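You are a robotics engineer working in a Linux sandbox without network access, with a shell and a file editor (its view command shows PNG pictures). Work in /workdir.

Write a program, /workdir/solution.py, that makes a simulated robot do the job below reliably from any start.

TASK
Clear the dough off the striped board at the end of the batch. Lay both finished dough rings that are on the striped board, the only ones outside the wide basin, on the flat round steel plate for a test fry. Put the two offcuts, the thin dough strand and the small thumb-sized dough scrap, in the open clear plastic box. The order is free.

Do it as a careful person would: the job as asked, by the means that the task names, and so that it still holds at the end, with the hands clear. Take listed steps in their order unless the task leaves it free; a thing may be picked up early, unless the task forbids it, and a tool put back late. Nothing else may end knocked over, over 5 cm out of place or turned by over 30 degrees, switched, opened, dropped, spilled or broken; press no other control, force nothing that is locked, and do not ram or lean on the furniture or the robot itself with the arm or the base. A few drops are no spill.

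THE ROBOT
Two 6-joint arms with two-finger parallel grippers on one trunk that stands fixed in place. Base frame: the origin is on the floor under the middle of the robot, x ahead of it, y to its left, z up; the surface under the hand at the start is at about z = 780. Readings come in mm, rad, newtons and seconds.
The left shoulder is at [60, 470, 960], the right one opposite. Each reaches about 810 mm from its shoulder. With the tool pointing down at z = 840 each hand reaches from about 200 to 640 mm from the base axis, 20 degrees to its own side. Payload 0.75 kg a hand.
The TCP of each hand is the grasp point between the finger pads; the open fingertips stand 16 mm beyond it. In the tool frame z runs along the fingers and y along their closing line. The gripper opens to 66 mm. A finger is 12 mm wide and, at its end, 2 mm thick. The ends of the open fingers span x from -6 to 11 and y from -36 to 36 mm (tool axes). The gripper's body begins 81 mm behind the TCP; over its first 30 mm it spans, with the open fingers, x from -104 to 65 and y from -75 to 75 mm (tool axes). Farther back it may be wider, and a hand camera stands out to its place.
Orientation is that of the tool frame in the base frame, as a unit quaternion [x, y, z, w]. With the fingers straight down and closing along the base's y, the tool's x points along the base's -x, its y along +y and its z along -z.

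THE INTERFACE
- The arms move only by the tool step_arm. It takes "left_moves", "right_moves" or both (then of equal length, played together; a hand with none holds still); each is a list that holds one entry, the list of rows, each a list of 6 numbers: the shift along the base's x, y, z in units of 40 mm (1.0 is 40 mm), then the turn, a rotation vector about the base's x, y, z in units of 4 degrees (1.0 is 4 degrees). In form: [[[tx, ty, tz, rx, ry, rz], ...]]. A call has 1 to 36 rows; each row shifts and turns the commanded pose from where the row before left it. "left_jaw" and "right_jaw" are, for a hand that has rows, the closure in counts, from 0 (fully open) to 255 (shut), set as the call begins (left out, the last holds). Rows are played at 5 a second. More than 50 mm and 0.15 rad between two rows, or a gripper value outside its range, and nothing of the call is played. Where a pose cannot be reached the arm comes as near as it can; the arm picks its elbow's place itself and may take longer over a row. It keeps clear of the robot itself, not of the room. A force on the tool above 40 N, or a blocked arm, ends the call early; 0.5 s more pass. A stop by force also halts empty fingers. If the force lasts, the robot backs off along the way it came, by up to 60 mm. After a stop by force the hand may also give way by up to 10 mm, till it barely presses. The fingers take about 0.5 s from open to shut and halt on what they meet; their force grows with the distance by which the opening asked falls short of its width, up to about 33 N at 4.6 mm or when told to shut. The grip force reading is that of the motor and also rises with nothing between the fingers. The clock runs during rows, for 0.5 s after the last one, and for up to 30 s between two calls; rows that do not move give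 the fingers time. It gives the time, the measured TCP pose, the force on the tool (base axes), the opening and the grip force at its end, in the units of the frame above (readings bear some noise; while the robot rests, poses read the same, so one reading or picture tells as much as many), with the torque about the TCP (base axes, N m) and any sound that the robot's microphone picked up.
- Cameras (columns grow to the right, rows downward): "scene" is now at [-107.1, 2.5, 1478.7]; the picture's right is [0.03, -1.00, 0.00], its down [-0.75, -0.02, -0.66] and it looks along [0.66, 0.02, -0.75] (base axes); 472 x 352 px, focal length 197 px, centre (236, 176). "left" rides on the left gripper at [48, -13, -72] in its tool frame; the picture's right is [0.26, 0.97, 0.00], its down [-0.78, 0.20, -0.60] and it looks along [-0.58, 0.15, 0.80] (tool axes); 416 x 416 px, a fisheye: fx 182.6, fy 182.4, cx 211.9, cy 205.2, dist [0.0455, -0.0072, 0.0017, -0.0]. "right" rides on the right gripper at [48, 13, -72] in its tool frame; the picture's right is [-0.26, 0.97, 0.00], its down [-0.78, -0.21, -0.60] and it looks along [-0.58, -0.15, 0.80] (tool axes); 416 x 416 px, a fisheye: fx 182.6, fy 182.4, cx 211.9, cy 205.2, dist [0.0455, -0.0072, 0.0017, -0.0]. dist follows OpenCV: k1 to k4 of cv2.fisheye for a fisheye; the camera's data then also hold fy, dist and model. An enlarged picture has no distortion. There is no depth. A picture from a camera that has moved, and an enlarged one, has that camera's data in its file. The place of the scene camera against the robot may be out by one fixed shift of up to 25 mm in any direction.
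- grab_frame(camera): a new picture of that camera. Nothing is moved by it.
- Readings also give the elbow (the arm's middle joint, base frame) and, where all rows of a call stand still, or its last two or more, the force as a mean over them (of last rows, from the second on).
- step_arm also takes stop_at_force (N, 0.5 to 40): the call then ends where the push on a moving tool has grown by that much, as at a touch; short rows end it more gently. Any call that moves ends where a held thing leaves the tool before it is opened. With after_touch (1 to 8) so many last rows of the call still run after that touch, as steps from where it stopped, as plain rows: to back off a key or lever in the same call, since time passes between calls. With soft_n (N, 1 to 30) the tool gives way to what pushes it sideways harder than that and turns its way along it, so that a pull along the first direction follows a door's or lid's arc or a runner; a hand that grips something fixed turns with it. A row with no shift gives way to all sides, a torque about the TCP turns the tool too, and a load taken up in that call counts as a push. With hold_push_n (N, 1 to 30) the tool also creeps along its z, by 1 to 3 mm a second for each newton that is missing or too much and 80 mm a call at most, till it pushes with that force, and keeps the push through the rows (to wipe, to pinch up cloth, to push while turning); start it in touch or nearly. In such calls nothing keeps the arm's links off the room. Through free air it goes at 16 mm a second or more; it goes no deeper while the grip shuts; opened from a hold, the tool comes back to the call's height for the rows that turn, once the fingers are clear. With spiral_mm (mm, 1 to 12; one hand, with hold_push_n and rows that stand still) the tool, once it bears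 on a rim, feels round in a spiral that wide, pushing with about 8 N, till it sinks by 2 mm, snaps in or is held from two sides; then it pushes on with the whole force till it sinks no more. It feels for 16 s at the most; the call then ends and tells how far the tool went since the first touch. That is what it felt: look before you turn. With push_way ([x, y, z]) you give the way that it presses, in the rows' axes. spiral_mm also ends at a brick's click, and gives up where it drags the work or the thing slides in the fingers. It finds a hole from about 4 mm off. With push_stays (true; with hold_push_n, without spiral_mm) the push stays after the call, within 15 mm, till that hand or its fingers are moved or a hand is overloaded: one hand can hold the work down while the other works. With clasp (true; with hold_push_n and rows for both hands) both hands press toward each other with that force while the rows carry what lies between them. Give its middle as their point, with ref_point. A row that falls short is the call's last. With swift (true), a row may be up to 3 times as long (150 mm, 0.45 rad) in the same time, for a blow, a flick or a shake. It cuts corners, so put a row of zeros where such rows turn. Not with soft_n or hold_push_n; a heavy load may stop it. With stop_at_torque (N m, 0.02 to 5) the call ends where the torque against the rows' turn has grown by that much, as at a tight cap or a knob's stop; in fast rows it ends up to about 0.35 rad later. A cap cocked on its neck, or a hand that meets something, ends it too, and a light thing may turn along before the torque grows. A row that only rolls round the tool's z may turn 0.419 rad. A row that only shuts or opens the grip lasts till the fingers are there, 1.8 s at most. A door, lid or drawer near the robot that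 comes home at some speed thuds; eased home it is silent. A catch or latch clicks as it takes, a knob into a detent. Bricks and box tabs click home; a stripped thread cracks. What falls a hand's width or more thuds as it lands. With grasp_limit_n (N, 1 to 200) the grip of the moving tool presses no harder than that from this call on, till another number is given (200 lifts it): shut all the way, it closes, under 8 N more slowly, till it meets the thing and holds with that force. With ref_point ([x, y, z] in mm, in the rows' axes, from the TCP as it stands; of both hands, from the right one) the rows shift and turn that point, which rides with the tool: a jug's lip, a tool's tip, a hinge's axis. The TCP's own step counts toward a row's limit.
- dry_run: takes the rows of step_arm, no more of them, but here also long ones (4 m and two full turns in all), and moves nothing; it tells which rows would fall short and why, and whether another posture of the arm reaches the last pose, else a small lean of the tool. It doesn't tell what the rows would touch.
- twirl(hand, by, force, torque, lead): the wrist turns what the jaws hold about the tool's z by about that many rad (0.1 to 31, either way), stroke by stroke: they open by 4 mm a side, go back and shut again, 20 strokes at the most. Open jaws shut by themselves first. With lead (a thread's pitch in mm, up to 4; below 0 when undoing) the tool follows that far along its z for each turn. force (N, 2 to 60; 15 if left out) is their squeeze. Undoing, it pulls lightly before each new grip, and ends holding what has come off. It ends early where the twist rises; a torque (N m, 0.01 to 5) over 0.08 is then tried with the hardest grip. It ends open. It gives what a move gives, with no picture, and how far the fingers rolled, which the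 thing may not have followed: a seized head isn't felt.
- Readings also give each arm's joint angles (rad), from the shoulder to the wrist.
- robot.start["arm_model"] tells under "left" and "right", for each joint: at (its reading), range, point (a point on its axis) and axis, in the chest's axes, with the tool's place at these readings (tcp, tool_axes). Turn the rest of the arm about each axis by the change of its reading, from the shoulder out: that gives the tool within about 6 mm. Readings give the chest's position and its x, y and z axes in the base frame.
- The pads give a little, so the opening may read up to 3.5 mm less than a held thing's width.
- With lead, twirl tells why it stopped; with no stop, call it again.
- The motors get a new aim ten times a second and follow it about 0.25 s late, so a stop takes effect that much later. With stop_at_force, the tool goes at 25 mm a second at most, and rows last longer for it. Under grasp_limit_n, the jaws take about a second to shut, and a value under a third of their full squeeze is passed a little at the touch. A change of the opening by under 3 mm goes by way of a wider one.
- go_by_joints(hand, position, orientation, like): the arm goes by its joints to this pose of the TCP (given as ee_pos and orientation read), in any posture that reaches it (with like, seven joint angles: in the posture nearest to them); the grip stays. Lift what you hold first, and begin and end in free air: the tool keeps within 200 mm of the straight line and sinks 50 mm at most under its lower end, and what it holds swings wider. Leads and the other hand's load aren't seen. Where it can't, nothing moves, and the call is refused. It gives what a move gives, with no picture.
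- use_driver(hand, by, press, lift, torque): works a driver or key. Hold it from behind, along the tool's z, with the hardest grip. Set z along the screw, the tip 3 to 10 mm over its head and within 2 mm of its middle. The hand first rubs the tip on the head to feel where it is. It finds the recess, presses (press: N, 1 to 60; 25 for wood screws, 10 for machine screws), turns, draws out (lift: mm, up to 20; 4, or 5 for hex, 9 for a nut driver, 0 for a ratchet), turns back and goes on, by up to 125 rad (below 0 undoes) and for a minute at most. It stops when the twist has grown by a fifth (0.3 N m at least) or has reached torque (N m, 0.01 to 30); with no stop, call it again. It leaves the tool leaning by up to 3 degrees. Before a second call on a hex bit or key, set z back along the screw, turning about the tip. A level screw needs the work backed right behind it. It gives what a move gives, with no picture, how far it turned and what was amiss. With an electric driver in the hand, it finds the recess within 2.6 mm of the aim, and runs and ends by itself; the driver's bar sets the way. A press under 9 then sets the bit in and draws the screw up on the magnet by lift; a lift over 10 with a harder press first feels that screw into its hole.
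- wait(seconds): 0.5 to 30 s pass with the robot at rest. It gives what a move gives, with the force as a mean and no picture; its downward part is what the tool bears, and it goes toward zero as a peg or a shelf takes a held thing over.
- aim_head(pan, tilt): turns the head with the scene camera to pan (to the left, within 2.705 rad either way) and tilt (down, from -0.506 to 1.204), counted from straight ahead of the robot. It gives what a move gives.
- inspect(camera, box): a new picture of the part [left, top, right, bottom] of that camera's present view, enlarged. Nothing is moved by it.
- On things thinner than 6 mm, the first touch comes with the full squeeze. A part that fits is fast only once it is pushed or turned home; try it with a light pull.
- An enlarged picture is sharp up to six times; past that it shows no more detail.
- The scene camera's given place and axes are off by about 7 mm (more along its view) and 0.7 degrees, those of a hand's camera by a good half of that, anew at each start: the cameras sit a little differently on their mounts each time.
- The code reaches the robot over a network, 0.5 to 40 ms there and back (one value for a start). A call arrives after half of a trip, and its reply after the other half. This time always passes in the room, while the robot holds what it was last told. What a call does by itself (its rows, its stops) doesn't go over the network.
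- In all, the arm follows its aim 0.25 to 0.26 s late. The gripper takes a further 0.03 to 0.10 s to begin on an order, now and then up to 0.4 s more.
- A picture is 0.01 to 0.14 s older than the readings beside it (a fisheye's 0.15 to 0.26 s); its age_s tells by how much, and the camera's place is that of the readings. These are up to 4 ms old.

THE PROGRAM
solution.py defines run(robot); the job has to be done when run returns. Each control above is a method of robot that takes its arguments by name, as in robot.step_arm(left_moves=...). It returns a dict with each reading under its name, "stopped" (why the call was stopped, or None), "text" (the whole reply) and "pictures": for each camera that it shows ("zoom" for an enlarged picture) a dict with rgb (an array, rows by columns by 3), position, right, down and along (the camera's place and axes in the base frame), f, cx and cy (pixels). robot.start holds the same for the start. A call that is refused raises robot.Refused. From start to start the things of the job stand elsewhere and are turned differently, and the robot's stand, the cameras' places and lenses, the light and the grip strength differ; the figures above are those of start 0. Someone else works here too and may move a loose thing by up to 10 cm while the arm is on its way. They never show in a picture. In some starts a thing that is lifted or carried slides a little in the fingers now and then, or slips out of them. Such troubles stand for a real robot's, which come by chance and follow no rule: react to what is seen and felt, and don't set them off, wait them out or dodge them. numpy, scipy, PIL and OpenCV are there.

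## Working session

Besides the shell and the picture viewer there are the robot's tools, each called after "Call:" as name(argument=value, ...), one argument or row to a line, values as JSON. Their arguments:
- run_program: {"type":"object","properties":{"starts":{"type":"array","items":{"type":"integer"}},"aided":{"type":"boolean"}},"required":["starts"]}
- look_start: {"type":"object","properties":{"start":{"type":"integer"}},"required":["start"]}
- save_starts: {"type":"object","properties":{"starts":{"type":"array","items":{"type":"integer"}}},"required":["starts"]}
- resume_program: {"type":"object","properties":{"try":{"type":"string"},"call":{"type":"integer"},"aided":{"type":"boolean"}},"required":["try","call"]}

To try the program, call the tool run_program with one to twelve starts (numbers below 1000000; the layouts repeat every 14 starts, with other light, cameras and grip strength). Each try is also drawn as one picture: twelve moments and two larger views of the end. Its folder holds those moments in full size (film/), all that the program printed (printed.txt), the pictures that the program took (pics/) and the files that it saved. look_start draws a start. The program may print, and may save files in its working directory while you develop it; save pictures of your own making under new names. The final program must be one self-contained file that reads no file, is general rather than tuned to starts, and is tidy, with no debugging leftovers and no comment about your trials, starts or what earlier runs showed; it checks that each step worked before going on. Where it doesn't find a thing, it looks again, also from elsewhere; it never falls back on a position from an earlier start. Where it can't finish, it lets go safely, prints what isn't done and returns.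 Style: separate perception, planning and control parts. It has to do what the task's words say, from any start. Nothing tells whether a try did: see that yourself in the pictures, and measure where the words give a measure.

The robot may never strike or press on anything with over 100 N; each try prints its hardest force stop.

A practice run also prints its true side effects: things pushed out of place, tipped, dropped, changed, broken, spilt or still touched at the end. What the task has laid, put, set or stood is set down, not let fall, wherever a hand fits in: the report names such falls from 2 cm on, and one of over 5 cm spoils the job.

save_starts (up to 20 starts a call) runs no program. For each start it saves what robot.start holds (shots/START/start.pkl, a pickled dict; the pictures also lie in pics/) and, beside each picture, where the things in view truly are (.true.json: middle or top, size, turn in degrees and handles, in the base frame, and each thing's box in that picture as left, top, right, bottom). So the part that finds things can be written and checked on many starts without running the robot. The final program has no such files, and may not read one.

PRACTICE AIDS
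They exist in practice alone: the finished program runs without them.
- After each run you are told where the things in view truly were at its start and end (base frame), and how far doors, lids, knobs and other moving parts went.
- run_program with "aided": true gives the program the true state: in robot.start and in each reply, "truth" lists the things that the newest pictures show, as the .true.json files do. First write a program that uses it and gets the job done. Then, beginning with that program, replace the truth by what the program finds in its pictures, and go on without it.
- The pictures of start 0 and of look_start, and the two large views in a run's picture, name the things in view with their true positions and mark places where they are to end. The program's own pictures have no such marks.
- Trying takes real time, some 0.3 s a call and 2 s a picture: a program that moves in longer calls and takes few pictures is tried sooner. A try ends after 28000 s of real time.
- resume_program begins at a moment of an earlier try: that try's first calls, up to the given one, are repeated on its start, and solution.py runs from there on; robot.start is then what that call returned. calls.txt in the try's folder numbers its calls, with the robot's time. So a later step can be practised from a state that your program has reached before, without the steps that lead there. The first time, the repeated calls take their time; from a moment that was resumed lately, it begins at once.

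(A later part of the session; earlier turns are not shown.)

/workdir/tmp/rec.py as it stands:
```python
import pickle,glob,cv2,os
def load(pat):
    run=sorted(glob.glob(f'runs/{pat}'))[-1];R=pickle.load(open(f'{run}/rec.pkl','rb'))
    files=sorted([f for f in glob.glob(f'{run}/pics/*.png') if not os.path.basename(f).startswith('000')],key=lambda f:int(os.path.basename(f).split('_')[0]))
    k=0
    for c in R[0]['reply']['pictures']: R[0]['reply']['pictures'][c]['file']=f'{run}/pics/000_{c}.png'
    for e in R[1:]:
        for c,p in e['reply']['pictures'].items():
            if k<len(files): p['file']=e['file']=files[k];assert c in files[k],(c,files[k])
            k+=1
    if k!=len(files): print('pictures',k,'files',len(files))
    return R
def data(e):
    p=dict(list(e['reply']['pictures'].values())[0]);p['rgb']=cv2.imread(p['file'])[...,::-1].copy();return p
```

```bash
cd /workdir && cat dev/p6_job.py; cat dev/dbg.py
```

```text
# ======================================================================================
# The job
# ======================================================================================

ROUNDS = 16


class Job:
    def __init__(self, robot):
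        self.robot, self.head = robot, Head(robot)
        self.hands = [Hand(robot, name) for name in SIDE]
        self.table, self.dough, self.missing = None, [], list(HANDLING)
        self.last_look = []     # the dough that a hand saw at the goal as it left
        self.failed = []        # the stances of grasps that did not hold
        self.phantoms = []      # patches that a closer look did not show as dough
        self.lost = []          # the kinds for which the whole search found nothing

    def park(self):
        for hand in self.hands:
            hand.park()

    def map_table(self):
        """Find the board, the plate and the box; gives a close-up of each."""
        for _ in range(6):
            found = self.head.map_table()
            if found:
                self.table, picture = found
                log('TABLE', self.table.board.frame.p[:2], self.table.plate.p[:2], self.table.box.p[:2], round(self.table.box.yaw / DEG), 'rise %.1f' % self.head.rise)  #DBG
                return [picture] + [self.head.close_up(frame.p, 0.21) for frame in (self.table.plate, self.table.box)]
            log('map failed')  #DBG
            self.head.turn_elsewhere()
        raise Setback("the board, the plate or the box is not to be seen")

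    def search(self):
        """Further pictures: close-ups of the table all round, then each hand's views from above."""
        board, plate, box = self.table.board.frame.p, self.table.plate.p, self.table.box.p
        for offset in itertools.product((-160, 60), (-250, 50, 350), [0]):
            yield self.head.close_up(board + offset)
        places = (board, (board + box) / 2, box, (box + plate) / 2, plate, (plate + board) / 2)
        for hand in self.hands:
            for place in (place for place in places if SIDE[hand.name] * place[1] > -30):
                hand.move(upright(hand.name, place).at(TRAVEL_Z + 15), opening=FULL_OPENING)
                picture = hand.look()
                hand.locate(picture, self.table.board)
                yield picture
            hand.park()

    def survey(self):
        """Map the table and take stock; gives the next piece to move, or None."""
        self.park()
        for hand in self.hands:
            if not hand.calibrated:
                hand.calibrate()
        views = [find_dough(picture, self.table) for picture in self.map_table()] + [self.last_look]
        self.last_look, further = [], self.search()
        while True:
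            self.dough = sum(views, [])
            self.missing = [kind for kind in HANDLING if kind in self.lost or not is_delivered(kind, views)]
            wanted = [kind for kind in self.missing if kind not in self.lost]
            piece = next_piece(self.dough, wanted, self.phantoms) if wanted else None
            if piece or not wanted:
                log('VIEWS', [[(p.kind, p.support, len(p.points), int(p.whole), p.centre[:2].round().astype(int).tolist()) for p in v] for v in views], self.missing)  #DBG
                self.park()
                return piece
            picture = next(further, None)
            if picture:
                views.append(find_dough(picture, self.table))
            else:
                self.lost.append(wanted[0])

    def transfer(self, piece):
        options = [(hand, self.plan_grasp(hand, piece)) for hand in self.hands]
        options = [option for option in options if option[1]]
        if not options:
            raise Setback(f"the {piece.kind} is out of reach")
        hand, grasp = min(options, key=lambda option: option[1].cost)
        grasp = self.approach(hand, piece, grasp)
        self.failed.append(grasp.stance)
        hand.touch_down(grasp.stance)
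        log('at grasp', hand.tip.p - grasp.stance.pose().p, 'width %.1f' % grasp.width); snap(self, hand, 'down')  #DBG
        hand.lift_off(clearance=1.5 if piece.kind == "scrap" else 0.0)
        hand.grip(HANDLING[piece.kind].closure(grasp.width))
        try:
            self.deliver(hand, piece, grasp)
        except (Setback, self.robot.Refused):
            self.put_back(hand, piece, grasp)
            raise
        self.failed.clear()

    def plan_grasp(self, hand, piece):
        return plan_grasp(hand.name, hand.shift, piece, self.table, self.dough, self.failed)

    def approach(self, hand, piece, grasp):
        """Bring the open fingers just above the piece, by sight; gives the grasp as last seen."""
        log('=====', piece.kind, hand.name, grasp.stance.point, 'yaw %.0f lean %.0f w %.1f' % (grasp.stance.yaw / DEG, grasp.stance.lean / DEG, grasp.width))  #DBG
        board = self.table.board
        for point in (board.nearest(grasp.stance.point), at_height(board.frame.p, BOARD_Z)):
            hand.move(replace(grasp.stance, point=point).at(TRAVEL_Z), opening=max(grasp.opening, 36))
            if hand.locate(hand.look(), board):
                break
        else:
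            raise Setback(f"the {hand.name} hand does not see the board where it was")
        grasp = self.plan_grasp(hand, piece) or grasp
        if length((hand.tip.p - grasp.stance.point)[:2]) > 40 or piece.support != "board":
            hand.move(grasp.stance.at(TRAVEL_Z))
        lowest = HANDLING[piece.kind].height + 12
        for lift in (lowest + 35, lowest + 10, lowest, lowest, lowest):
            hand.move(grasp.stance.pose(lift), step=12.0, opening=grasp.opening)
            picture = hand.look()
            hand.locate(picture, self.table.board)
            expected, piece = piece, same_piece(piece, find_dough(picture, self.table))
            near = piece and (grasp.stance.point if piece.kind == "strand" else piece.centre)
            point, width = fit_jaws(piece, near, grasp.stance.yaw) if piece else (None, 0)
            if point is None:
                self.phantoms.append(expected)
                raise Setback(f"the {expected.kind} is not where it was seen")
            log('seen', point - grasp.stance.point, 'width %.1f' % width, len(piece.points))  #DBG
            grasp = Grasp(replace(grasp.stance, point=point), width)
            if lift == lowest and length((hand.tip.p - grasp.stance.pose().p)[:2]) < 3:
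                break
        return grasp

    def plan_place(self, hand, piece, grasp):
        if piece.kind == "ring":
            return plan_on_plate(hand.name, hand.shift, grasp.stance.lean, self.table, self.dough)
        return plan_in_box(hand.name, self.table, self.dough)

    def find_goal(self, hand, goal):
        """The frame of the plate or the box near where it last stood."""
        find = find_plate if goal == "plate" else find_box
        for camera in (self.head, hand):
            frame = find(camera.look(), getattr(self.table, goal).p, 280)
            if frame:
                return frame
        raise Setback(f"the {goal} is not to be seen")

    def carry(self, hand, piece, stance):
        """Lift the piece and bring it above a stance."""
        above = stance.at(carrying_height(hand.tip.p, stance.point, self.table, piece.kind))
        hand.rise_to(above.p[2], step=10.0)
        snap(None, hand, 'carry')  #DBG
        if hand.holds_dough():
            hand.move(above, step=12.0)
            snap(None, hand, 'carry')  #DBG
            if hand.holds_dough():
                return
        raise Setback(f"the {piece.kind} is not in the fingers")

    def deliver(self, hand, piece, grasp):
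        goal = HANDLING[piece.kind].goal
        for _ in range(4):
            stance = self.plan_place(hand, piece, grasp)
            self.carry(hand, piece, stance)
            before, now = getattr(self.table, goal), self.find_goal(hand, goal)
            log('again', now.p - before.p, wrap(now.yaw - before.yaw, np.pi) / DEG)  #DBG
            if length(now.p - before.p) < 10 and abs(wrap(now.yaw - before.yaw, np.pi)) < 10 * DEG:
                break
            self.table = replace(self.table, **{goal: now})
            self.dough = [replace(other, points=other.points + now.p - before.p)
                          for other in self.dough if other.support == goal]
        else:
            raise Setback(f"the {goal} does not stay in place")
        hand.move(stance.pose(20), step=10.0, pause=0)
        if goal == "plate":
            hand.touch_down(stance)
            hand.lift_off(clearance=1.5)
        else:
            hand.move(stance.pose(9 if piece.kind == "scrap" else 4), step=5.0, pause=0)
        snap(None, hand, 'set')  #DBG
        hand.let_go()
        snap(None, hand, 'left')  #DBG
        self.last_look = [other for other in find_dough(hand.look(), self.table) if other.support == goal]

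    def put_back(self, hand, piece, grasp):
        """After a setback, let go low over the place of the grasp if any dough may be in the fingers."""
        if hand.arm.opening > grasp.width + 3:
            return
        if length((hand.tip.p - grasp.stance.point)[:2]) > 30:
            if not hand.holds_dough():
                return
            self.carry(hand, piece, grasp.stance)
        hand.move(grasp.stance.pose(HANDLING[piece.kind].height + 5), step=6.0)
        hand.let_go()


def run(robot):
    job = Job(robot)
    for rounds_left in reversed(range(ROUNDS)):
        try:
            piece = job.survey()
            if piece is None or not rounds_left:
                break
            job.transfer(piece)
        except (Setback, robot.Refused) as reason:
            print(f"Setback: {reason}")
    for kind in job.missing:
        print(f"Not done: a dough {kind} is not seen at the {HANDLING[kind].goal}.")


import pickle, builtins, time
np.set_printoptions(precision=1, suppress=True, linewidth=250)
SNAP = __SNAP__
REC = []
def log(*a): builtins.print(*a, file=open('log.txt', 'a'))
def print(*a): builtins.print(*a); log('PRINT', *a)
class Recorder:
    def __init__(s, robot): s.r = robot; s.start = robot.start; s.Refused = robot.Refused; s.tag = None; s.seen = {}; s.keep('start', {}, robot.start)
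    def keep(s, name, kw, r):
        q = dict(r); q['pictures'] = {k: {a: b for a, b in v.items() if a != 'rgb'} for k, v in (r.get('pictures') or {}).items()}
        REC.append(dict(name=name, kw=kw, reply=q, tag=s.tag))
        for t in r.get('truth') or []:
            if 'centre' in t and t['name'] in ('steel plate', 'food box', 'striped board') and q['pictures']:
                old = s.seen.get(t['name']); s.seen[t['name']] = t['centre']
                if old and length(np.array(old) - t['centre']) > 12: log('MOVED', t['name'], old, t['centre'])
        if q['pictures']: log('  pic', len(REC) - 1, list(q['pictures']), s.tag or '')
        odd = [l for l in r.get('text', '').split('\n') if any(w in l for w in ('reach', 'heard', 'sound', 'stopped', 'thud'))]
        if odd and name != 'start': log('ODD', len(REC) - 1, odd)
    def __getattr__(s, name):
        def call(**kw):
            r = getattr(s.r, name)(**kw); s.keep(name, kw, r); return r
        return call
def snap(job, hand, tag):
    if not SNAP: return
    hand.robot.tag = tag
    r = hand.robot.inspect(camera=hand.name, box=[140, 120, 290, 270])
    hand.robot.tag = None
    for t in r.get('truth') or []:
        if t['name'].startswith('dough') and 'corners' in t and length((np.array(t['centre']) - hand.tip.p)[:2]) < 50:
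            c = np.array(t['corners']); log('TRUTH', tag, t['name'], t['centre'], 'top', t['top_z'], 'sides', length(c - np.roll(c, 1, 0)), 'z', c[:, 2], 'tip', hand.tip.p)
real_run = run
def run(robot):
    t = time.process_time()
    try: real_run(Recorder(robot))
    finally: pickle.dump(REC, open('rec.pkl', 'wb')); log('cpu', time.process_time() - t)
```

```bash
cd /workdir && cat dev/p1_picture.py dev/p3_dough.py; cat tmp/ld.py tmp/ed.py tmp/stuck.py
```

```text
# ======================================================================================
# Perception
# ======================================================================================

@dataclass
class Tint:
    """How a camera shows the yellow cloth: its log ratios to green, and its log overexposure."""
    red: float = 0.05
    blue: float = -0.56
    excess: float = 0.0

    @staticmethod
    def measure(light, red, blue, glare):
        usual = Tint()
        cloth = (np.abs(red - usual.red) < 0.13) & (np.abs(blue - usual.blue) < 0.25)
        cloth &= (light > 4.3) & ~glare
        if not cloth.any():
            return usual
        own_blue = np.median(blue[cloth])
        excess = np.median((light + blue)[cloth | glare]) - own_blue - np.log(263)
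        return Tint(np.median(red[cloth]), own_blue, max(excess, 0.0))


class Picture:
    """A picture with its camera, as layers that do not depend on exposure or colour cast.

    light is the log brightness; red and blue are log ratios to green, counted from the cloth's.
    glare marks overexposed pixels, which are brighter and yellower than they read.
    """

    def __init__(self, data, tint=None):
        u, _, vt = np.linalg.svd(np.array([data["right"], data["down"], data["along"]], float).T)
        self.pose = Pose(np.array(data["position"], float), u @ vt)
        self.focal = np.array([data["f"], data.get("fy", data["f"])], float)
        self.centre = np.array([data["cx"], data["cy"]], float) - 0.5
        self.fisheye = np.r_[1.0, data["dist"]] if data.get("model") == "fisheye" else None
        rgb = cv2.GaussianBlur(np.asarray(data["rgb"], np.float32), (0, 0), 0.7)
        self.size = np.array(rgb.shape[1::-1])
        r, g, b = np.moveaxis(np.log(rgb + 8), -1, 0)
        glare = rgb[..., 1] > 248
        self.tint = tint or Tint.measure((r + g) / 2, r - g, b - g, glare)
        lost = 0.6 * self.tint.excess * glare
        self.light = np.float32((r + g) / 2 + lost)
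        self.red = np.float32(r - g - self.tint.red)
        self.blue = np.float32(b - g - self.tint.blue - lost)
        self.usable, self.glare = np.float32(rgb.max(axis=-1) > 22), np.float32(glare)

    def seen_from(self, pose):
        other = copy.copy(self)
        other.pose = pose
        return other

    def pixel(self, points):
        d = self.pose.to_local(points)
        if self.fisheye is None:
            return d[..., :2] / np.maximum(d[..., 2:], 1.0) * self.focal + self.centre
        radius = length(d[..., :2]) + 1e-9
        theta = np.arctan2(radius, d[..., 2])
        scale = theta * np.polyval(self.fisheye[::-1], theta ** 2) / radius
        return d[..., :2] * scale[..., None] * self.focal + self.centre

    def local_ray(self, pixels):
        xy = (np.asarray(pixels, float) - self.centre) / self.focal
        radius = length(xy)[..., None] + 1e-9
        theta = np.arctan(radius)
        if self.fisheye is not None:
            for _ in range(8):
                theta = radius / np.polyval(self.fisheye[::-1], theta ** 2)
        return np.concatenate([xy / radius * np.sin(theta), np.cos(theta)], axis=-1)

    def point(self, pixels, z):
        return hit_level(self.pose.p, self.local_ray(pixels) @ self.pose.R.T, z)

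    def sample(self, points):
        """The layers at an array of points in space."""
        uv = np.clip(self.pixel(points), -9, 9999).astype(np.float32)
        light, red, blue, usable, glare = (
            cv2.remap(layer, uv[..., 0], uv[..., 1], cv2.INTER_LINEAR)
            for layer in (self.light, self.red, self.blue, self.usable, self.glare))
        return Colours(light, red, blue, usable > 0.99, glare > 0.5)

    def colours(self):
        return Colours(self.light, self.red, self.blue, self.usable > 0.99, self.glare > 0.5)

    def hide(self, corners):
        """Leave out of all searches what the convex body with these corners covers."""
        share = np.linspace(0, 1, 6)[:, None, None, None]
        spans = share * corners[:, None] + (1 - share) * corners[None]
        pixels = np.clip(self.pixel(spans.reshape(-1, 3)), -5000, 5000).astype(np.int32)
        cv2.fillConvexPoly(self.usable, cv2.convexHull(pixels), 0)


@dataclass
class Colours:
    light: np.ndarray
    red: np.ndarray
    blue: np.ndarray
    usable: np.ndarray
    glare: np.ndarray

    def cloth(self):
        return self.usable & (np.abs(self.red) < 0.09) & (np.abs(self.blue + 0.03) < 0.2)

    def wood(self):
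        return self.usable & (self.red > 0.13) & (self.red < 0.7) & (np.abs(self.blue - 0.25) < 0.3)

    def steel(self):
        return self.usable & (self.blue > 0.4) & (self.red < 0.25)


def hit_level(origin, rays, z):
    return origin + rays * (z - origin[2]) / np.minimum(rays[..., 2:], -1e-3)


def correlate(image, kernel):
    return cv2.filter2D(np.float32(image), -1, np.float32(kernel), borderType=cv2.BORDER_CONSTANT)


def peak(scores):
    """Index of the highest value of a 2D array, to a fraction of a cell, and that value."""
    inner = scores[1:-1, 1:-1]
    i, j = np.add(np.unravel_index(np.argmax(inner), inner.shape), 1)
    index = [i + vertex(*scores[i - 1:i + 2, j]), j + vertex(*scores[i, j - 1:j + 2])]
    return np.array(index), float(scores[i, j])


def vertex(before, here, after):
    return np.clip((after - before) / np.maximum(4 * here - 2 * before - 2 * after, 1e-9), -0.5, 0.5)


# ---- The hand's own fingers ----

def finger_outline(side, opening):
    """The edges round a finger's end that the hand's camera sees, from the tip, in tool axes."""
    w = TIP_HALF_WIDTH
    outline = np.array([[w + 2.3, 8.5, -14], [w, 1.2, 0], [w, 0, 0], [-w, 0, 0], [-w - 5, 1.3, -16]])
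    return (outline + [0, opening / 2, 0]) * [1, side, 1]


def finger_bodies(side, opening):
    """Convex bodies that enclose a finger, from the tip, in tool axes."""
    levels = [(1.5, 6.5, 3), (-38, 13, 24), (-48, 20, 40), (-80, 22, 44)]
    rings = [[[x, side * (opening / 2 + y), z] for x in (-half, half) for y in (-1.5, depth)]
             for z, half, depth in levels]
    return [np.array(lower + upper) for lower, upper in zip(rings, rings[1:])]


def find_finger(picture, side, opening):
    """Pixel of the middle of a finger's end, and the contrast of its outline there."""
    outline = picture.pixel(finger_outline(side, opening))
    end = picture.pixel([0, side * opening / 2, 0])
    brightness = np.exp(picture.light - np.percentile(picture.light, 90))
    slope = [ndimage.gaussian_filter(brightness, 1.0, order=order) for order in ((0, 1), (1, 0))]
    reach = int(np.abs(outline - end).max()) + 3
    score = np.zeros_like(picture.light)
    for start, stop in zip(outline, outline[1:]):
        along = (stop - start) / length(stop - start)
        outward = side * (along[0] * slope[1] - along[1] * slope[0])
        askew = np.abs(along[0] * slope[0] + along[1] * slope[1])
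        line = np.zeros((2 * reach + 1, 2 * reach + 1), np.uint8)
        ends = [tuple(int(v) for v in np.round((q - end + reach) * 16)) for q in (start, stop)]
        cv2.line(line, *ends, 255, 1, cv2.LINE_AA, 4)
        weight = min(length(stop - start), 25.0) / 80
        score += weight * correlate(np.sqrt(np.clip(outward - askew, 0, None)), line / line.sum())
    near = length(np.moveaxis(np.indices(score.shape), 0, -1) - end[::-1]) < 0.2 * picture.focal[0]
    index, contrast = peak(score * near)
    return index[::-1], contrast


def locate_camera_on_hand(picture, opening):
    """The camera's pose seen from the tip, given a picture posed roughly so; None if unsure."""
    first, closing_line = picture.pose, np.array([0.0, 1.0, 0.0])
    for _ in range(2):
        ends, contrast = zip(*(find_finger(picture, side, opening) for side in (-1, 1)))
        rays = picture.local_ray(np.array(ends)) @ first.R.T
        normal = np.cross(*rays) / length(np.cross(*rays))
        roll = normal[1] * np.cross(closing_line, normal)
        rays = rays @ turn(roll).T
        ranges = np.linalg.lstsq(np.c_[-rays[0], rays[1]], opening * closing_line, rcond=None)[0]
        picture = picture.seen_from(Pose(-ranges @ rays / 2, turn(roll) @ first.R))
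        if length(roll) > 8 * DEG or length(picture.pose.p - first.p) > 30:
            return None
    return picture.pose if min(contrast) > 0.04 else None


# ---- The dough ----

@dataclass
class Table:
    board: Board
    plate: Pose
    box: Pose

    def support_under(self, picture, pixel):
        """What a thing seen at this pixel lies on, and the height of that surface."""
        if box_distance(self.box, picture.point(pixel, BOX_FLOOR_Z + 4), BOX_FLOOR_Z) < 4:
            return "box", BOX_FLOOR_Z
        if plate_distance(self.plate, picture.point(pixel, PLATE_RIM_Z)) < 0:
            return "plate", PLATE_FLOOR_Z
        if self.board.distance(picture.point(pixel, BOARD_Z + 3)) < 1:
            return "board", BOARD_Z
        return "cloth", TABLE_Z

    def is_near(self, point):
        """Whether dough that was nudged or dropped on its way can have got to this point."""
        to_goal = min(plate_distance(self.plate, point), box_distance(self.box, point))
        return self.board.distance(point) < 75 or to_goal < 110

    def height(self, points):
        """The height of what stands at these places, with a margin round the rims."""
        board = np.where(self.board.distance(points) < 2, BOARD_Z, TABLE_Z)
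        plate = np.interp(plate_distance(self.plate, points), [-40, -15, 5, 6],
                          [PLATE_FLOOR_Z, PLATE_RIM_Z, PLATE_RIM_Z, TABLE_Z])
        box = np.interp(box_distance(self.box, points), [-13, -12, 8, 9],
                        [BOX_FLOOR_Z, BOX_RIM_Z, BOX_RIM_Z, TABLE_Z])
        return np.max([board, plate, box], axis=0)


@dataclass
class Piece:
    """A bit of dough: its points cover it at half its height; whole tells if all of it is in view."""
    kind: str
    points: np.ndarray
    support: str
    floor: float
    whole: bool

    @property
    def area(self):
        return len(self.points)

    @property
    def centre(self):
        if self.kind == "ring":
            return at_height(cv2.minAreaRect(np.float32(self.points[:, :2]))[0], self.points[0, 2])
        return self.points.mean(axis=0)


def dough_blobs(picture, table):
    """Masks of the patches that are a deeper yellow than the cloth, or than the box's plastic."""
    seen = picture.colours()
    pixels = np.moveaxis(np.indices(seen.blue.shape), 0, -1)[..., ::-1]
    blue = seen.blue - 0.38 * (box_distance(table.box, picture.point(pixels, BOX_FLOOR_Z), BOX_FLOOR_Z) < -5)
    hue = seen.usable & (seen.red > -0.1) & (seen.red < 0.24)
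    sure = hue & (blue < -0.42) & (seen.light > 4.0) & ((seen.blue < -0.42) | (seen.red > 0.04))
    likely = cv2.morphologyEx(np.uint8(hue & (blue < -0.27)), cv2.MORPH_CLOSE, np.ones((3, 3)))
    labels, count = ndimage.label(likely, np.ones((3, 3)))
    sizes, sure_sizes = (np.bincount(labels[mask], minlength=count + 1) for mask in (likely > 0, sure))
    return [labels == label for label in np.flatnonzero((sure_sizes >= 5) & (sure_sizes > 0.2 * sizes))]


def find_dough(picture, table):
    """The dough on and round the board, the plate and the box, but not that in other vessels."""
    seen, pieces = picture.colours(), []
    for blob in dough_blobs(picture, table):
        middle = np.argwhere(blob).mean(axis=0)[::-1]
        support, floor = table.support_under(picture, middle)
        grid = Grid(Pose.flat(picture.point(middle, floor + 2)), 80, floor + 2, 1.0)
        away = ndimage.distance_transform_edt(~blob)
        among_steel = seen.steel()[(away > 2) & (away < 12)].mean() > 0.5
        if support == "cloth" and (among_steel or not table.is_near(grid.frame.p)):
            continue
        whole = np.pad(seen.usable[2:-2, 2:-2], 2)[away < 2].all()
        uv = np.float32(picture.pixel(grid.points))
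        shape = cv2.remap(np.float32(blob), uv[..., 0], uv[..., 1], cv2.INTER_LINEAR) > 0.5
        for kind, cells in split_by_kind(shape):
            points = picture.point(uv[cells], floor + HANDLING[kind].height / 2)
            pieces.append(Piece(kind, points, support, floor, whole))
    return pieces


def split_by_kind(shape):
    """The pieces in a top view of dough with cells of 1 mm, as pairs of kind and cells."""
    def near(cells, reach):
        return shape & (ndimage.distance_transform_edt(~cells) < reach)

    def extent(cells):
        return max(cv2.minAreaRect(np.float32(np.argwhere(cells)))[1])

    if shape.sum() > 2500:
        return []
    parts, rest = [], shape
    depth = ndimage.distance_transform_edt(shape)
    if shape.sum() > 420 and depth.max() > 7:
        parts.append(("scrap", near(depth > 6, 14)))
        rest = rest & ~parts[-1][1]
    holes, count = ndimage.label(ndimage.binary_fill_holes(rest) & ~rest)
    for hole in (holes == label + 1 for label in range(count)):
        if hole.sum() > 25 and extent(hole) < 26:
            parts.append(("ring", near(hole, 8)))
            rest = rest & ~parts[-1][1]
    if rest.sum() > (140 if parts else 50) and extent(rest) > 15:
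        parts.append(("strand" if extent(rest) > 38 else "ring", rest))
    return parts


def same_piece(piece, dough):
    """The piece as a newer view shows it, or None if it is gone from its place."""
    if piece.kind == "strand":
        parts = [other for other in dough if other.kind != "scrap"
                 and np.median(length(other.points[::5, None] - piece.points[::5]).min(axis=1)) < 11]
    else:
        parts = sorted(dough, key=lambda other: length(other.centre - piece.centre))[:1]
        parts = [other for other in parts if length((other.centre - piece.centre)[:2]) < 16]
    return replace(piece, points=np.concatenate([part.points for part in parts])) if parts else None


def dough_at_fingertips(picture, opening):
    """Where a picture that is posed from the tip shows dough round the ends of the fingers."""
    ends = [Grid(Pose.flat([-3, side * opening / 2]), [13, 5], -1, 0.5).points for side in (-1, 1)]
    seen = picture.sample(np.concatenate(ends))
    log('held area', (seen.usable & (np.abs(seen.red - 0.03) < 0.22) & (seen.blue < -0.37)).sum() / 4)  #DBG
    return seen.usable & (np.abs(seen.red - 0.03) < 0.22) & (seen.blue < -0.37)
import sys,glob,pickle,json,time;sys.path[:0]=['dev','tmp']
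exec(''.join(l for f in sorted(glob.glob('dev/p[0-9]_*.py')) for l in open(f) if '#DBG' not in l or 'share %' in l or 'self.rise =' in l or 'held area' in l));LOG=[];log=lambda *a:LOG.append(a)
np.set_printoptions(precision=1,suppress=True,linewidth=200)
from mont import montage
from rec import load,data
def truth(s,name): return [t for t in json.load(open(f'shots/{s%14}/pics/000_scene.true.json'))['things'] if t['name']==name and 'centre' in t][0]
def sub(f,a,b):
    s=open(f).read();assert s.count(a)==1,(f,a,s.count(a));open(f,'w').write(s.replace(a,b))
def between(f,a,z,b):
    s=open(f).read();i=s.index(a);j=s.index(z,i) if z else len(s);open(f,'w').write(s[:i]+b+s[j:])
P0,P1,P2,P3,P4,P5,P6=sorted(__import__('glob').glob('dev/p[0-9]_*.py'))
exec(open('tmp/ld.py').read())
ims=[]
for run in sorted(glob.glob('runs/'+sys.argv[1])):
    L=open(f'{run}/log.txt').read().split('STUCK')
    if len(L)>1: R=load(run[5:])
    for part in L[:-1]:
        ids=[int(l.split()[1]) for l in part.split('\n') if l.startswith('  pic')][-2:]
        print(run,ids,[l for l in part.split('\n') if l.startswith('held')][-2:])
        for i in ids:
            im=cv2.imread(R[i]['file']);cv2.putText(im,f"{run[14:]}:{i}",(4,28),0,1,(0,0,255),2);ims.append(im)
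if ims: montage(ims,'tmp/o.jpg',6,240)
```

```bash
cd /workdir && cat dev/p2_things.py; grep -v '^  mv\|^  touch\|^  lift' runs/024_start257/log.txt | cut -c1-220 | head -150
```

```text
# ---- The board ----

@dataclass
class Board:
    """The frame's x runs along the stripes; stripes lists (y, sign of the step in brightness)."""
    frame: Pose
    stripes: list = field(default_factory=list)

    def distance(self, points):
        return rectangle_distance(self.frame.to_local(at_height(points, 0)), BOARD_HALF)

    def nearest(self, point):
        """The nearest point well inside the board's top."""
        local = np.clip(self.frame.to_local(point)[:2], 25 - BOARD_HALF, BOARD_HALF - 25)
        return self.frame.to_world(at_height(local, BOARD_Z))


def best_placement(grid, inside, around, distance, yaws, border=18.0):
    """Where a shape best covers `inside` with `around` all round it: its frame and a score to 1."""
    cells = Grid(ORIGIN, 210, 0, grid.cell).points
    best = (None, -np.inf)
    for yaw in yaws:
        d = distance(Pose.flat([0, 0], yaw).to_local(cells))
        core, rim = d < 0, (d > 6) & (d < 6 + border)
        index, score = peak(correlate(inside, core / core.sum()) + correlate(around, rim / rim.sum()))
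        if score / 2 > best[1]:
            best = (Pose.flat(grid.point(index), yaw), score / 2)
    return best


def find_board(picture, centre, half):
    grid = Grid(Pose.flat(centre), half, BOARD_Z, 5.0)
    seen = picture.sample(grid.points)
    frame, score = best_placement(grid, seen.wood(), ~seen.wood(),
                                  lambda xy: rectangle_distance(xy, BOARD_HALF),
                                  np.arange(0, 180, 4) * DEG)
    return Board(frame) if score > 0.7 else None


def read_stripes(picture, board):
    grid = Grid(board.frame, BOARD_HALF - [10, 5], BOARD_Z, 0.5)
    brightness = np.exp(picture.sample(grid.points).light)
    slope = np.median(ndimage.gaussian_filter(brightness, (8, 2), order=(0, 1)), axis=0)
    size = np.abs(slope)
    found, _ = find_peaks(size, height=0.25 * size.max(), distance=16)
    return [(grid.local[0, j, 1] + grid.cell * vertex(*size[j - 1:j + 2]), np.sign(slope[j]))
            for j in found]


def board_edges(picture, board, reach):
    """Edge points near the board's sides and stripes: rows of (u, v, axis, offset, mm per pixel).

    Also gives, for each axis, the number of places at which an edge should have been in view.
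    """
    lines = [(axis, side * BOARD_HALF[axis], -side, False) for axis in (0, 1) for side in (-1, 1)]
    lines += [(1, y, sign, True) for y, sign in board.stripes]
    across = np.arange(-reach - 1, reach + 1.1, 0.5)
    found, in_view = [], np.zeros(2)
    for axis, offset, sign, is_stripe in lines:
        count = int((BOARD_HALF[1 - axis] - 8) / 4)
        along = np.arange(8 * count) - 4 * count + 0.5
        local = np.stack(np.broadcast_arrays(offset + across, along[:, None]), axis=-1)
        points = board.frame.to_world(at_height(local[..., ::-1] if axis else local, BOARD_Z))
        seen = picture.sample(points)

        def grouped(values):
            return values.reshape(count, 8, *values.shape[1:]).mean(axis=1)

        points = grouped(points)
        if is_stripe:
            signal = grouped(np.exp(seen.light))
            signal /= signal.mean(axis=1, keepdims=True)
        else:
            # A side face in view has a colour half way between the cloth's and the top's.
            faces_camera = sign * (offset - board.frame.to_local(picture.pose.p)[axis]) > 60
            signal = grouped(np.clip((seen.red + seen.blue) * ~seen.glare, 0.28 * faces_camera, 0.6))
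        slope = sign * ndimage.gaussian_filter1d(signal, 2, axis=1, order=1, mode="nearest")
        i, j = np.arange(count), slope[:, 1:-1].argmax(axis=1) + 1
        pixels, step = picture.pixel(points[i, j]), picture.pixel(points[i, j + 1])
        step -= pixels
        pixels += step * vertex(slope[i, j - 1], slope[i, j], slope[i, j + 1])[:, None]
        coarseness = 0.5 / (length(step) + 1e-9)
        visible = (grouped(seen.usable).min(axis=1) > 0.99) & (coarseness < 4.5)
        visible &= grouped(seen.glare).min(axis=1) < 0.5
        in_view[axis] += visible.sum()
        rows = np.c_[pixels, np.full(count, axis), np.full(count, offset), coarseness]
        found.append(rows[visible & (slope[i, j] > 0.012)])
    return np.concatenate(found), in_view


def align_with_board(picture, board, doubt):
    """The camera pose at which the picture matches the board, or None.

    doubt is the expected error of the picture's own pose: three shifts, then three turns.
    """
    def posed(x):
        return picture.pose.moved(*np.split(x * doubt, 2))

    def on_board(x, rays):
        camera = board.frame.inverse() @ posed(x)
        return hit_level(camera.p, rays @ camera.R.T, BOARD_Z)

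    def match_area():
        seen, kernel = picture.colours(), np.ones((5, 5), np.uint8)
        wood, cloth = (cv2.morphologyEx(np.uint8(mask), cv2.MORPH_OPEN, kernel)[::5, ::5] > 0
                       for mask in (seen.wood(), seen.cloth()))
        rays = picture.local_ray(5 * np.argwhere(wood | cloth)[:, ::-1])
        sign = np.where(wood[wood | cloth], 1.0, -1.0)
        near = np.abs(rectangle_distance(on_board(np.zeros(6), rays), BOARD_HALF)) < 70
        rays, sign = rays[near], sign[near]

        def misplaced(x):
            error = np.maximum(sign * rectangle_distance(on_board(x, rays), BOARD_HALF), 0)
            return np.r_[2 * damped(error / 8), x]

        return least_squares(misplaced, np.zeros(6), max_nfev=30).x

    def match_edges(x):
        for reach in (9, 7, 4, 3):
            edges, in_view = board_edges(picture.seen_from(posed(x)), board, reach)
            if len(edges) < 40:
                return x, 0, 0.0
            rays, axis = picture.local_ray(edges[:, :2]), edges[:, 2].astype(int)

            def errors(x):
                offsets = on_board(x, rays)[np.arange(len(edges)), axis]
                return (offsets - edges[:, 3]) / (0.3 + 0.4 * edges[:, 4])

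            x = least_squares(lambda x: np.r_[damped(errors(x) * 3 / reach), x], x, max_nfev=20).x
        fitting = np.bincount(axis[np.abs(errors(x)) < 1.5], minlength=2)
        return x, fitting.sum(), np.mean((fitting + 4) / (in_view + 4))

    def guesses():
        yield np.zeros(6)
        yield match_area()
        for angle in np.arange(8) * 45 * DEG:
            yield np.r_[1.2 * heading(angle), np.zeros(4)]

    best = (None, 0, 0.0)
    for guess in guesses():
        best = x, fitting, share = max(best, match_edges(guess), key=lambda match: match[1] * match[2])
        if share > 0.9:
            break
    log('  share %.2f' % share, fitting)  #DBG
    return posed(x) if fitting >= 60 and share > 0.7 else None


def damped(errors):
    """Residuals whose squares grow only slowly past one, so that outliers count little."""
    return np.sign(errors) * np.sqrt(np.log1p(errors ** 2))


# ---- The plate and the box ----

def plate_distance(plate, points):
    return length(np.asarray(points)[..., :2] - plate.p[:2]) - PLATE_RADIUS


def box_distance(box, points, z=BOX_RIM_Z):
    """Signed distance to the outside of the box's wall at a height."""
    share = np.clip((np.asarray(z) - TABLE_Z) / (BOX_RIM_Z - TABLE_Z), 0, 1)[..., None]
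    half = BOX_FOOT_HALF + share * (BOX_RIM_HALF - BOX_FOOT_HALF)
    return rectangle_distance(box.to_local(at_height(points, 0)), half, BOX_CORNER)


def find_plate(picture, centre, half):
    grid = Grid(Pose.flat(centre), half, PLATE_RIM_Z, 4.0)
    seen = picture.sample(grid.points)
    evidence = 1.0 * seen.steel() - (seen.cloth() | seen.wood() & ~seen.steel())
    unseen = 0.4 * ~seen.usable
    frame, score = best_placement(grid, evidence + unseen, unseen - evidence,
                                  lambda xy: length(xy) - PLATE_RADIUS + 3, [0.0])
    log('  plate score %.2f' % score)  #DBG
    return frame if score > 0.6 else None


def box_evidence(seen):
    """Above zero where the cloth shows paled by the clear plastic, below where it is bare."""
    over_cloth = seen.usable & (np.abs(seen.red + 0.02) < 0.11) & (seen.blue < 0.55) & (seen.blue > -0.2)
    return over_cloth * np.clip((seen.blue - 0.15) / 0.08, -1, 1) - 0.5 * (seen.wood() & (seen.red > 0.2))


def find_box(picture, centre, half):
    grid = Grid(Pose.flat(centre), half, (TABLE_Z + BOX_RIM_Z) / 2 + 5, 5.0)
    seen = picture.sample(grid.points)
    evidence = box_evidence(seen)
    unseen = 0.4 * ~seen.usable
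    around = np.where(seen.wood(), 1.0, -evidence)
    frame, score = best_placement(grid, evidence + unseen, around + unseen,
                                  lambda xy: rectangle_distance(xy, BOX_RIM_HALF + 4, BOX_CORNER),
                                  np.arange(0, 180, 10) * DEG, border=25.0)
    log('  box score %.2f' % score)  #DBG
    return fit_box(picture, frame) if score > 0.55 else None


def fit_box(picture, rough):
    """Refine the box's frame by its silhouette."""
    grid = Grid(rough, BOX_RIM_HALF + 75, BOX_RIM_Z, 2.0)
    evidence = box_evidence(picture.sample(grid.points))
    rays = grid.points[evidence != 0] - picture.pose.p
    evidence = evidence[evidence != 0]
    heights = np.linspace(TABLE_Z + 2, BOX_RIM_Z, 4)[:, None]
    levels = hit_level(picture.pose.p, rays[None], heights[..., None])

    def placed(x):
        return Pose.flat(rough.p[:2] + x[:2], rough.yaw + x[2] * DEG)

    def mismatch(x):
        outside = box_distance(placed(x), levels, heights).min(axis=0)
        return evidence @ np.clip(outside / 3, -1, 1)

    start = np.vstack([np.zeros(3), 8 * np.eye(3)])
    return placed(minimize(mismatch, start[0], method="Nelder-Mead",
                           options={"initial_simplex": start, "xatol": 0.3, "fatol": 1.0}).x)


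  pic 0 ['scene', 'right', 'left'] 
  pic 4 ['left'] 
  pic 6 ['zoom'] hold
calib left [-4.6 -3.   2.1] [-0.2  0.   0.2]
  pic 8 ['zoom'] hold
calib left [-4.5 -2.9  2.2] [-0.2 -0.   0.3]
  pic 9 ['right'] 
  pic 11 ['zoom'] hold
calib right [ 0.7 -2.7 -3. ] [-0.1 -0.1  0.3]
  pic 13 ['zoom'] hold
calib right [ 0.6 -2.8 -3.2] [-0.1 -0.   0.3]
  pic 14 ['scene'] 
  pic 15 ['zoom'] 
  share 0.95 110
  plate score 0.90
  box score 0.87
TABLE [517.3 -65.3] [377.4 214.7] [ 340.6 -206.5] 88 rise -9.3
  pic 16 ['zoom'] 
  pic 17 ['zoom'] 
VIEWS [[('ring', 'board', 294, 1, [539, 53]), ('strand', 'board', 526, 1, [518, -94]), ('scrap', 'board', 740, 1, [474, -175]), ('ring', 'board', 278, 1, [459, 54])], [('ring', 'board', 167, 0, [539, 58]), ('ring', 'boar
===== ring left [539.   53.8 796. ] yaw -41 lean 18 w 22.1
  pic 19 ['left'] 
  share 0.99 324
locate [521.3  50.8 901.6] shift [-21.1  -0.4   0.7] twist [-2.6  0.7 -2.1] level -2.1
  pic 21 ['left'] 
  share 0.90 186
locate [539.2  53.9 846.5] shift [-20.6  -0.5  -1.1] twist [-1.8  0.5 -1.5] level 0.7
seen [0.6 0.5 0. ] width 23.3 373
  pic 23 ['left'] 
  share 0.96 147
locate [542.4  53.2 824.3] shift [-20.5  -0.5  -0.7] twist [-2.   0.3 -1.5] level -0.1
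seen [-0.5  0.5  0. ] width 22.8 364
  pic 25 ['left'] 
  share 0.97 124
locate [540.9  53.6 812.7] shift [-19.9  -0.6  -0.3] twist [-2.1  0.1 -1.3] level -0.3
seen [ 0.5 -0.5  0. ] width 22.8 362
at grasp [-0.  -1.8  0.9] width 22.8
  jaws 7 18.3 18.2 [539.8  53.2 800.5] [-13.5, 12.0, -1.3]
  pic 35 ['zoom'] hold
held area 0.0
  jaws 200 36.2 36.2 [539.4  56.1 803.1] [6.9, -7.9, 3.4]
  pic 39 ['zoom'] hold
held area 0.0
  pic 41 ['zoom'] hold
held area 0.0
PRINT Setback: the ring is not in the fingers
  pic 45 ['scene'] 
  pic 46 ['zoom'] 
  share 0.95 110
  plate score 0.90
  box score 0.87
TABLE [517.3 -65.3] [377.4 214.6] [ 340.8 -206.5] 88 rise -9.3
  pic 47 ['zoom'] 
  pic 48 ['zoom'] 
VIEWS [[('ring', 'board', 281, 1, [540, 53]), ('strand', 'board', 517, 1, [518, -94]), ('scrap', 'board', 739, 1, [474, -175]), ('ring', 'board', 280, 1, [459, 54])], [('ring', 'board', 159, 0, [540, 57]), ('ring', 'boar
===== ring left [540.3  52.8 796. ] yaw -61 lean 25 w 21.4
  pic 50 ['left'] 
  share 0.94 306
locate [542.9  49.1 903.4] shift [-20.4  -0.8   2. ] twist [-2.4  0.3 -1.8] level -0.2
  pic 52 ['left'] 
  share 0.93 192
locate [540.4  51.1 847.7] shift [-19.2  -1.6   1.6] twist [-2.4 -0.2 -1.5] level 0.0
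seen [0.2 0.3 0. ] width 21.3 375
  pic 54 ['left'] 
  share 0.91 142
locate [541.2  50.  823.8] shift [-18.9  -1.7   1.8] twist [-2.4 -0.4 -1.5] level 0.0
seen [ 0.2 -0.3  0. ] width 21.2 365
  pic 56 ['left'] 
  share 0.91 130
locate [542.7  49.2 815.2] shift [-19.9  -2.    1.4] twist [-2.4 -0.3 -1.6] level -0.1
seen [ 0.  -0.1  0. ] width 21.4 368
at grasp [-0.9  2.3  0.5] width 21.4
  jaws 7 17.1 16.9 [538.8  52.4 798.3] [-13.3, 10.0, 0.0]
  pic 65 ['zoom'] hold
held area 164.25
  pic 67 ['zoom'] hold
held area 130.5
  pic 68 ['scene'] 
  plate score 0.80
again [-1.2 -0.5  0. ] 0.0
  jaws 200 34.8 34.8 [356.1 221.7 794.4] [3.6, -3.2, -7.6]
  pic 79 ['zoom'] hold
held area 0.0
  pic 81 ['zoom'] hold
held area 0.0
  pic 83 ['left'] 
  pic 86 ['scene'] 
  pic 87 ['zoom'] 
  share 0.95 110
  plate score 0.90
  box score 0.87
TABLE [517.2 -65.3] [377.2 214.8] [ 340.7 -206.4] 88 rise -9.3
  pic 88 ['zoom'] 
  pic 89 ['zoom'] 
VIEWS [[('strand', 'board', 513, 1, [518, -95]), ('scrap', 'board', 749, 1, [474, -175]), ('ring', 'board', 266, 1, [459, 54])], [('ring', 'board', 221, 0, [459, 57]), ('ring', 'plate', 304, 1, [362, 229])], [('strand', 
===== ring left [459.2  54.4 796. ] yaw -46 lean 6 w 24.0
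  pic 91 ['left'] 
  share 0.96 195
locate [456.7  56.3 899.4] shift [-21.6  -0.7   1.4] twist [-3.1  0.5 -2.2] level -0.8
  pic 93 ['left'] 
  share 0.94 156
locate [458.   53.6 846.2] shift [-21.4  -1.4   1.7] twist [-3.2  0.5 -1.9] level -0.2
seen [1.1 0.  0. ] width 25.3 379
  pic 95 ['left'] 
  share 0.94 140
locate [460.3  54.2 822.7] shift [-21.6  -1.4   1.4] twist [-3.   0.5 -1.9] level 0.1
seen [-0.3  0.3  0. ] width 25.5 380
  pic 97 ['left'] 
  share 0.90 135
locate [461.2  53.6 812.7] shift [-21.8  -1.5   1.4] twist [-3.1  0.5 -1.9] level 0.1
seen [ 0.2 -0.2  0. ] width 25.4 379
at grasp [0.5 0.4 1.1] width 25.4
  jaws 7 20.3 20.4 [460.3  55.8 798.8] [-4.5, 4.4, 1.5]
  pic 107 ['zoom'] hold
held area 160.25
  pic 109 ['zoom'] hold
held area 138.0
  pic 110 ['scene'] 
  plate score 0.80
again [-2.8 -0.1  0. ] 0.0
  jaws 200 38.4 38.4 [418.8 214.8 790.7] [3.7, -1.3, -7.8]
  pic 123 ['zoom'] hold
held area 0.0
  pic 125 ['zoom'] hold
held area 0.0
  pic 127 ['left'] 
  pic 130 ['scene'] 
  pic 131 ['zoom'] 
  share 0.95 110
  plate score 0.90
  box score 0.87
TABLE [517.4 -65.3] [376.9 214.8] [ 340.9 -206.5] 88 rise -9.2
  pic 132 ['zoom'] 
  pic 133 ['zoom'] 
VIEWS [[('strand', 'board', 515, 1, [519, -94]), ('scrap', 'board', 734, 1, [474, -175])], [('ring', 'plate', 303, 1, [419, 214]), ('ring', 'plate', 307, 1, [362, 230])], [('strand', 'board', 216, 0, [501, -80]), ('scrap
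===== strand right [517.  -88.6 796. ] yaw -0 lean 10 w 6.1
  pic 135 ['right'] 
  share 0.90 375
locate [497.4 -95.3 903.9] shift [-22.3  -7.7   1.1] twist [ 4.   0.3 -0.2] level 3.9
  pic 137 ['right'] 
  share 0.91 243
locate [516.8 -93.6 839.6] shift [-22.3 -11.   -3.1] twist [ 3.7  0.4 -0.8] level -1.1
seen [ 0.  -1.1  0. ] width 7.0 526
  pic 139 ['right'] 
  share 0.93 217
locate [521.3 -91.7 825.9] shift [-22.  -12.4  -3.4] twist [ 3.4  0.3 -1. ] level -0.0
seen [ 0.  -0.7  0. ] width 6.2 475
  pic 141 ['right'] 
  share 0.91 200
locate [524.2 -87.9 819.6] shift [-21.6 -12.8  -3.1] twist [ 3.5  0.3 -1.1] level 1.0
```

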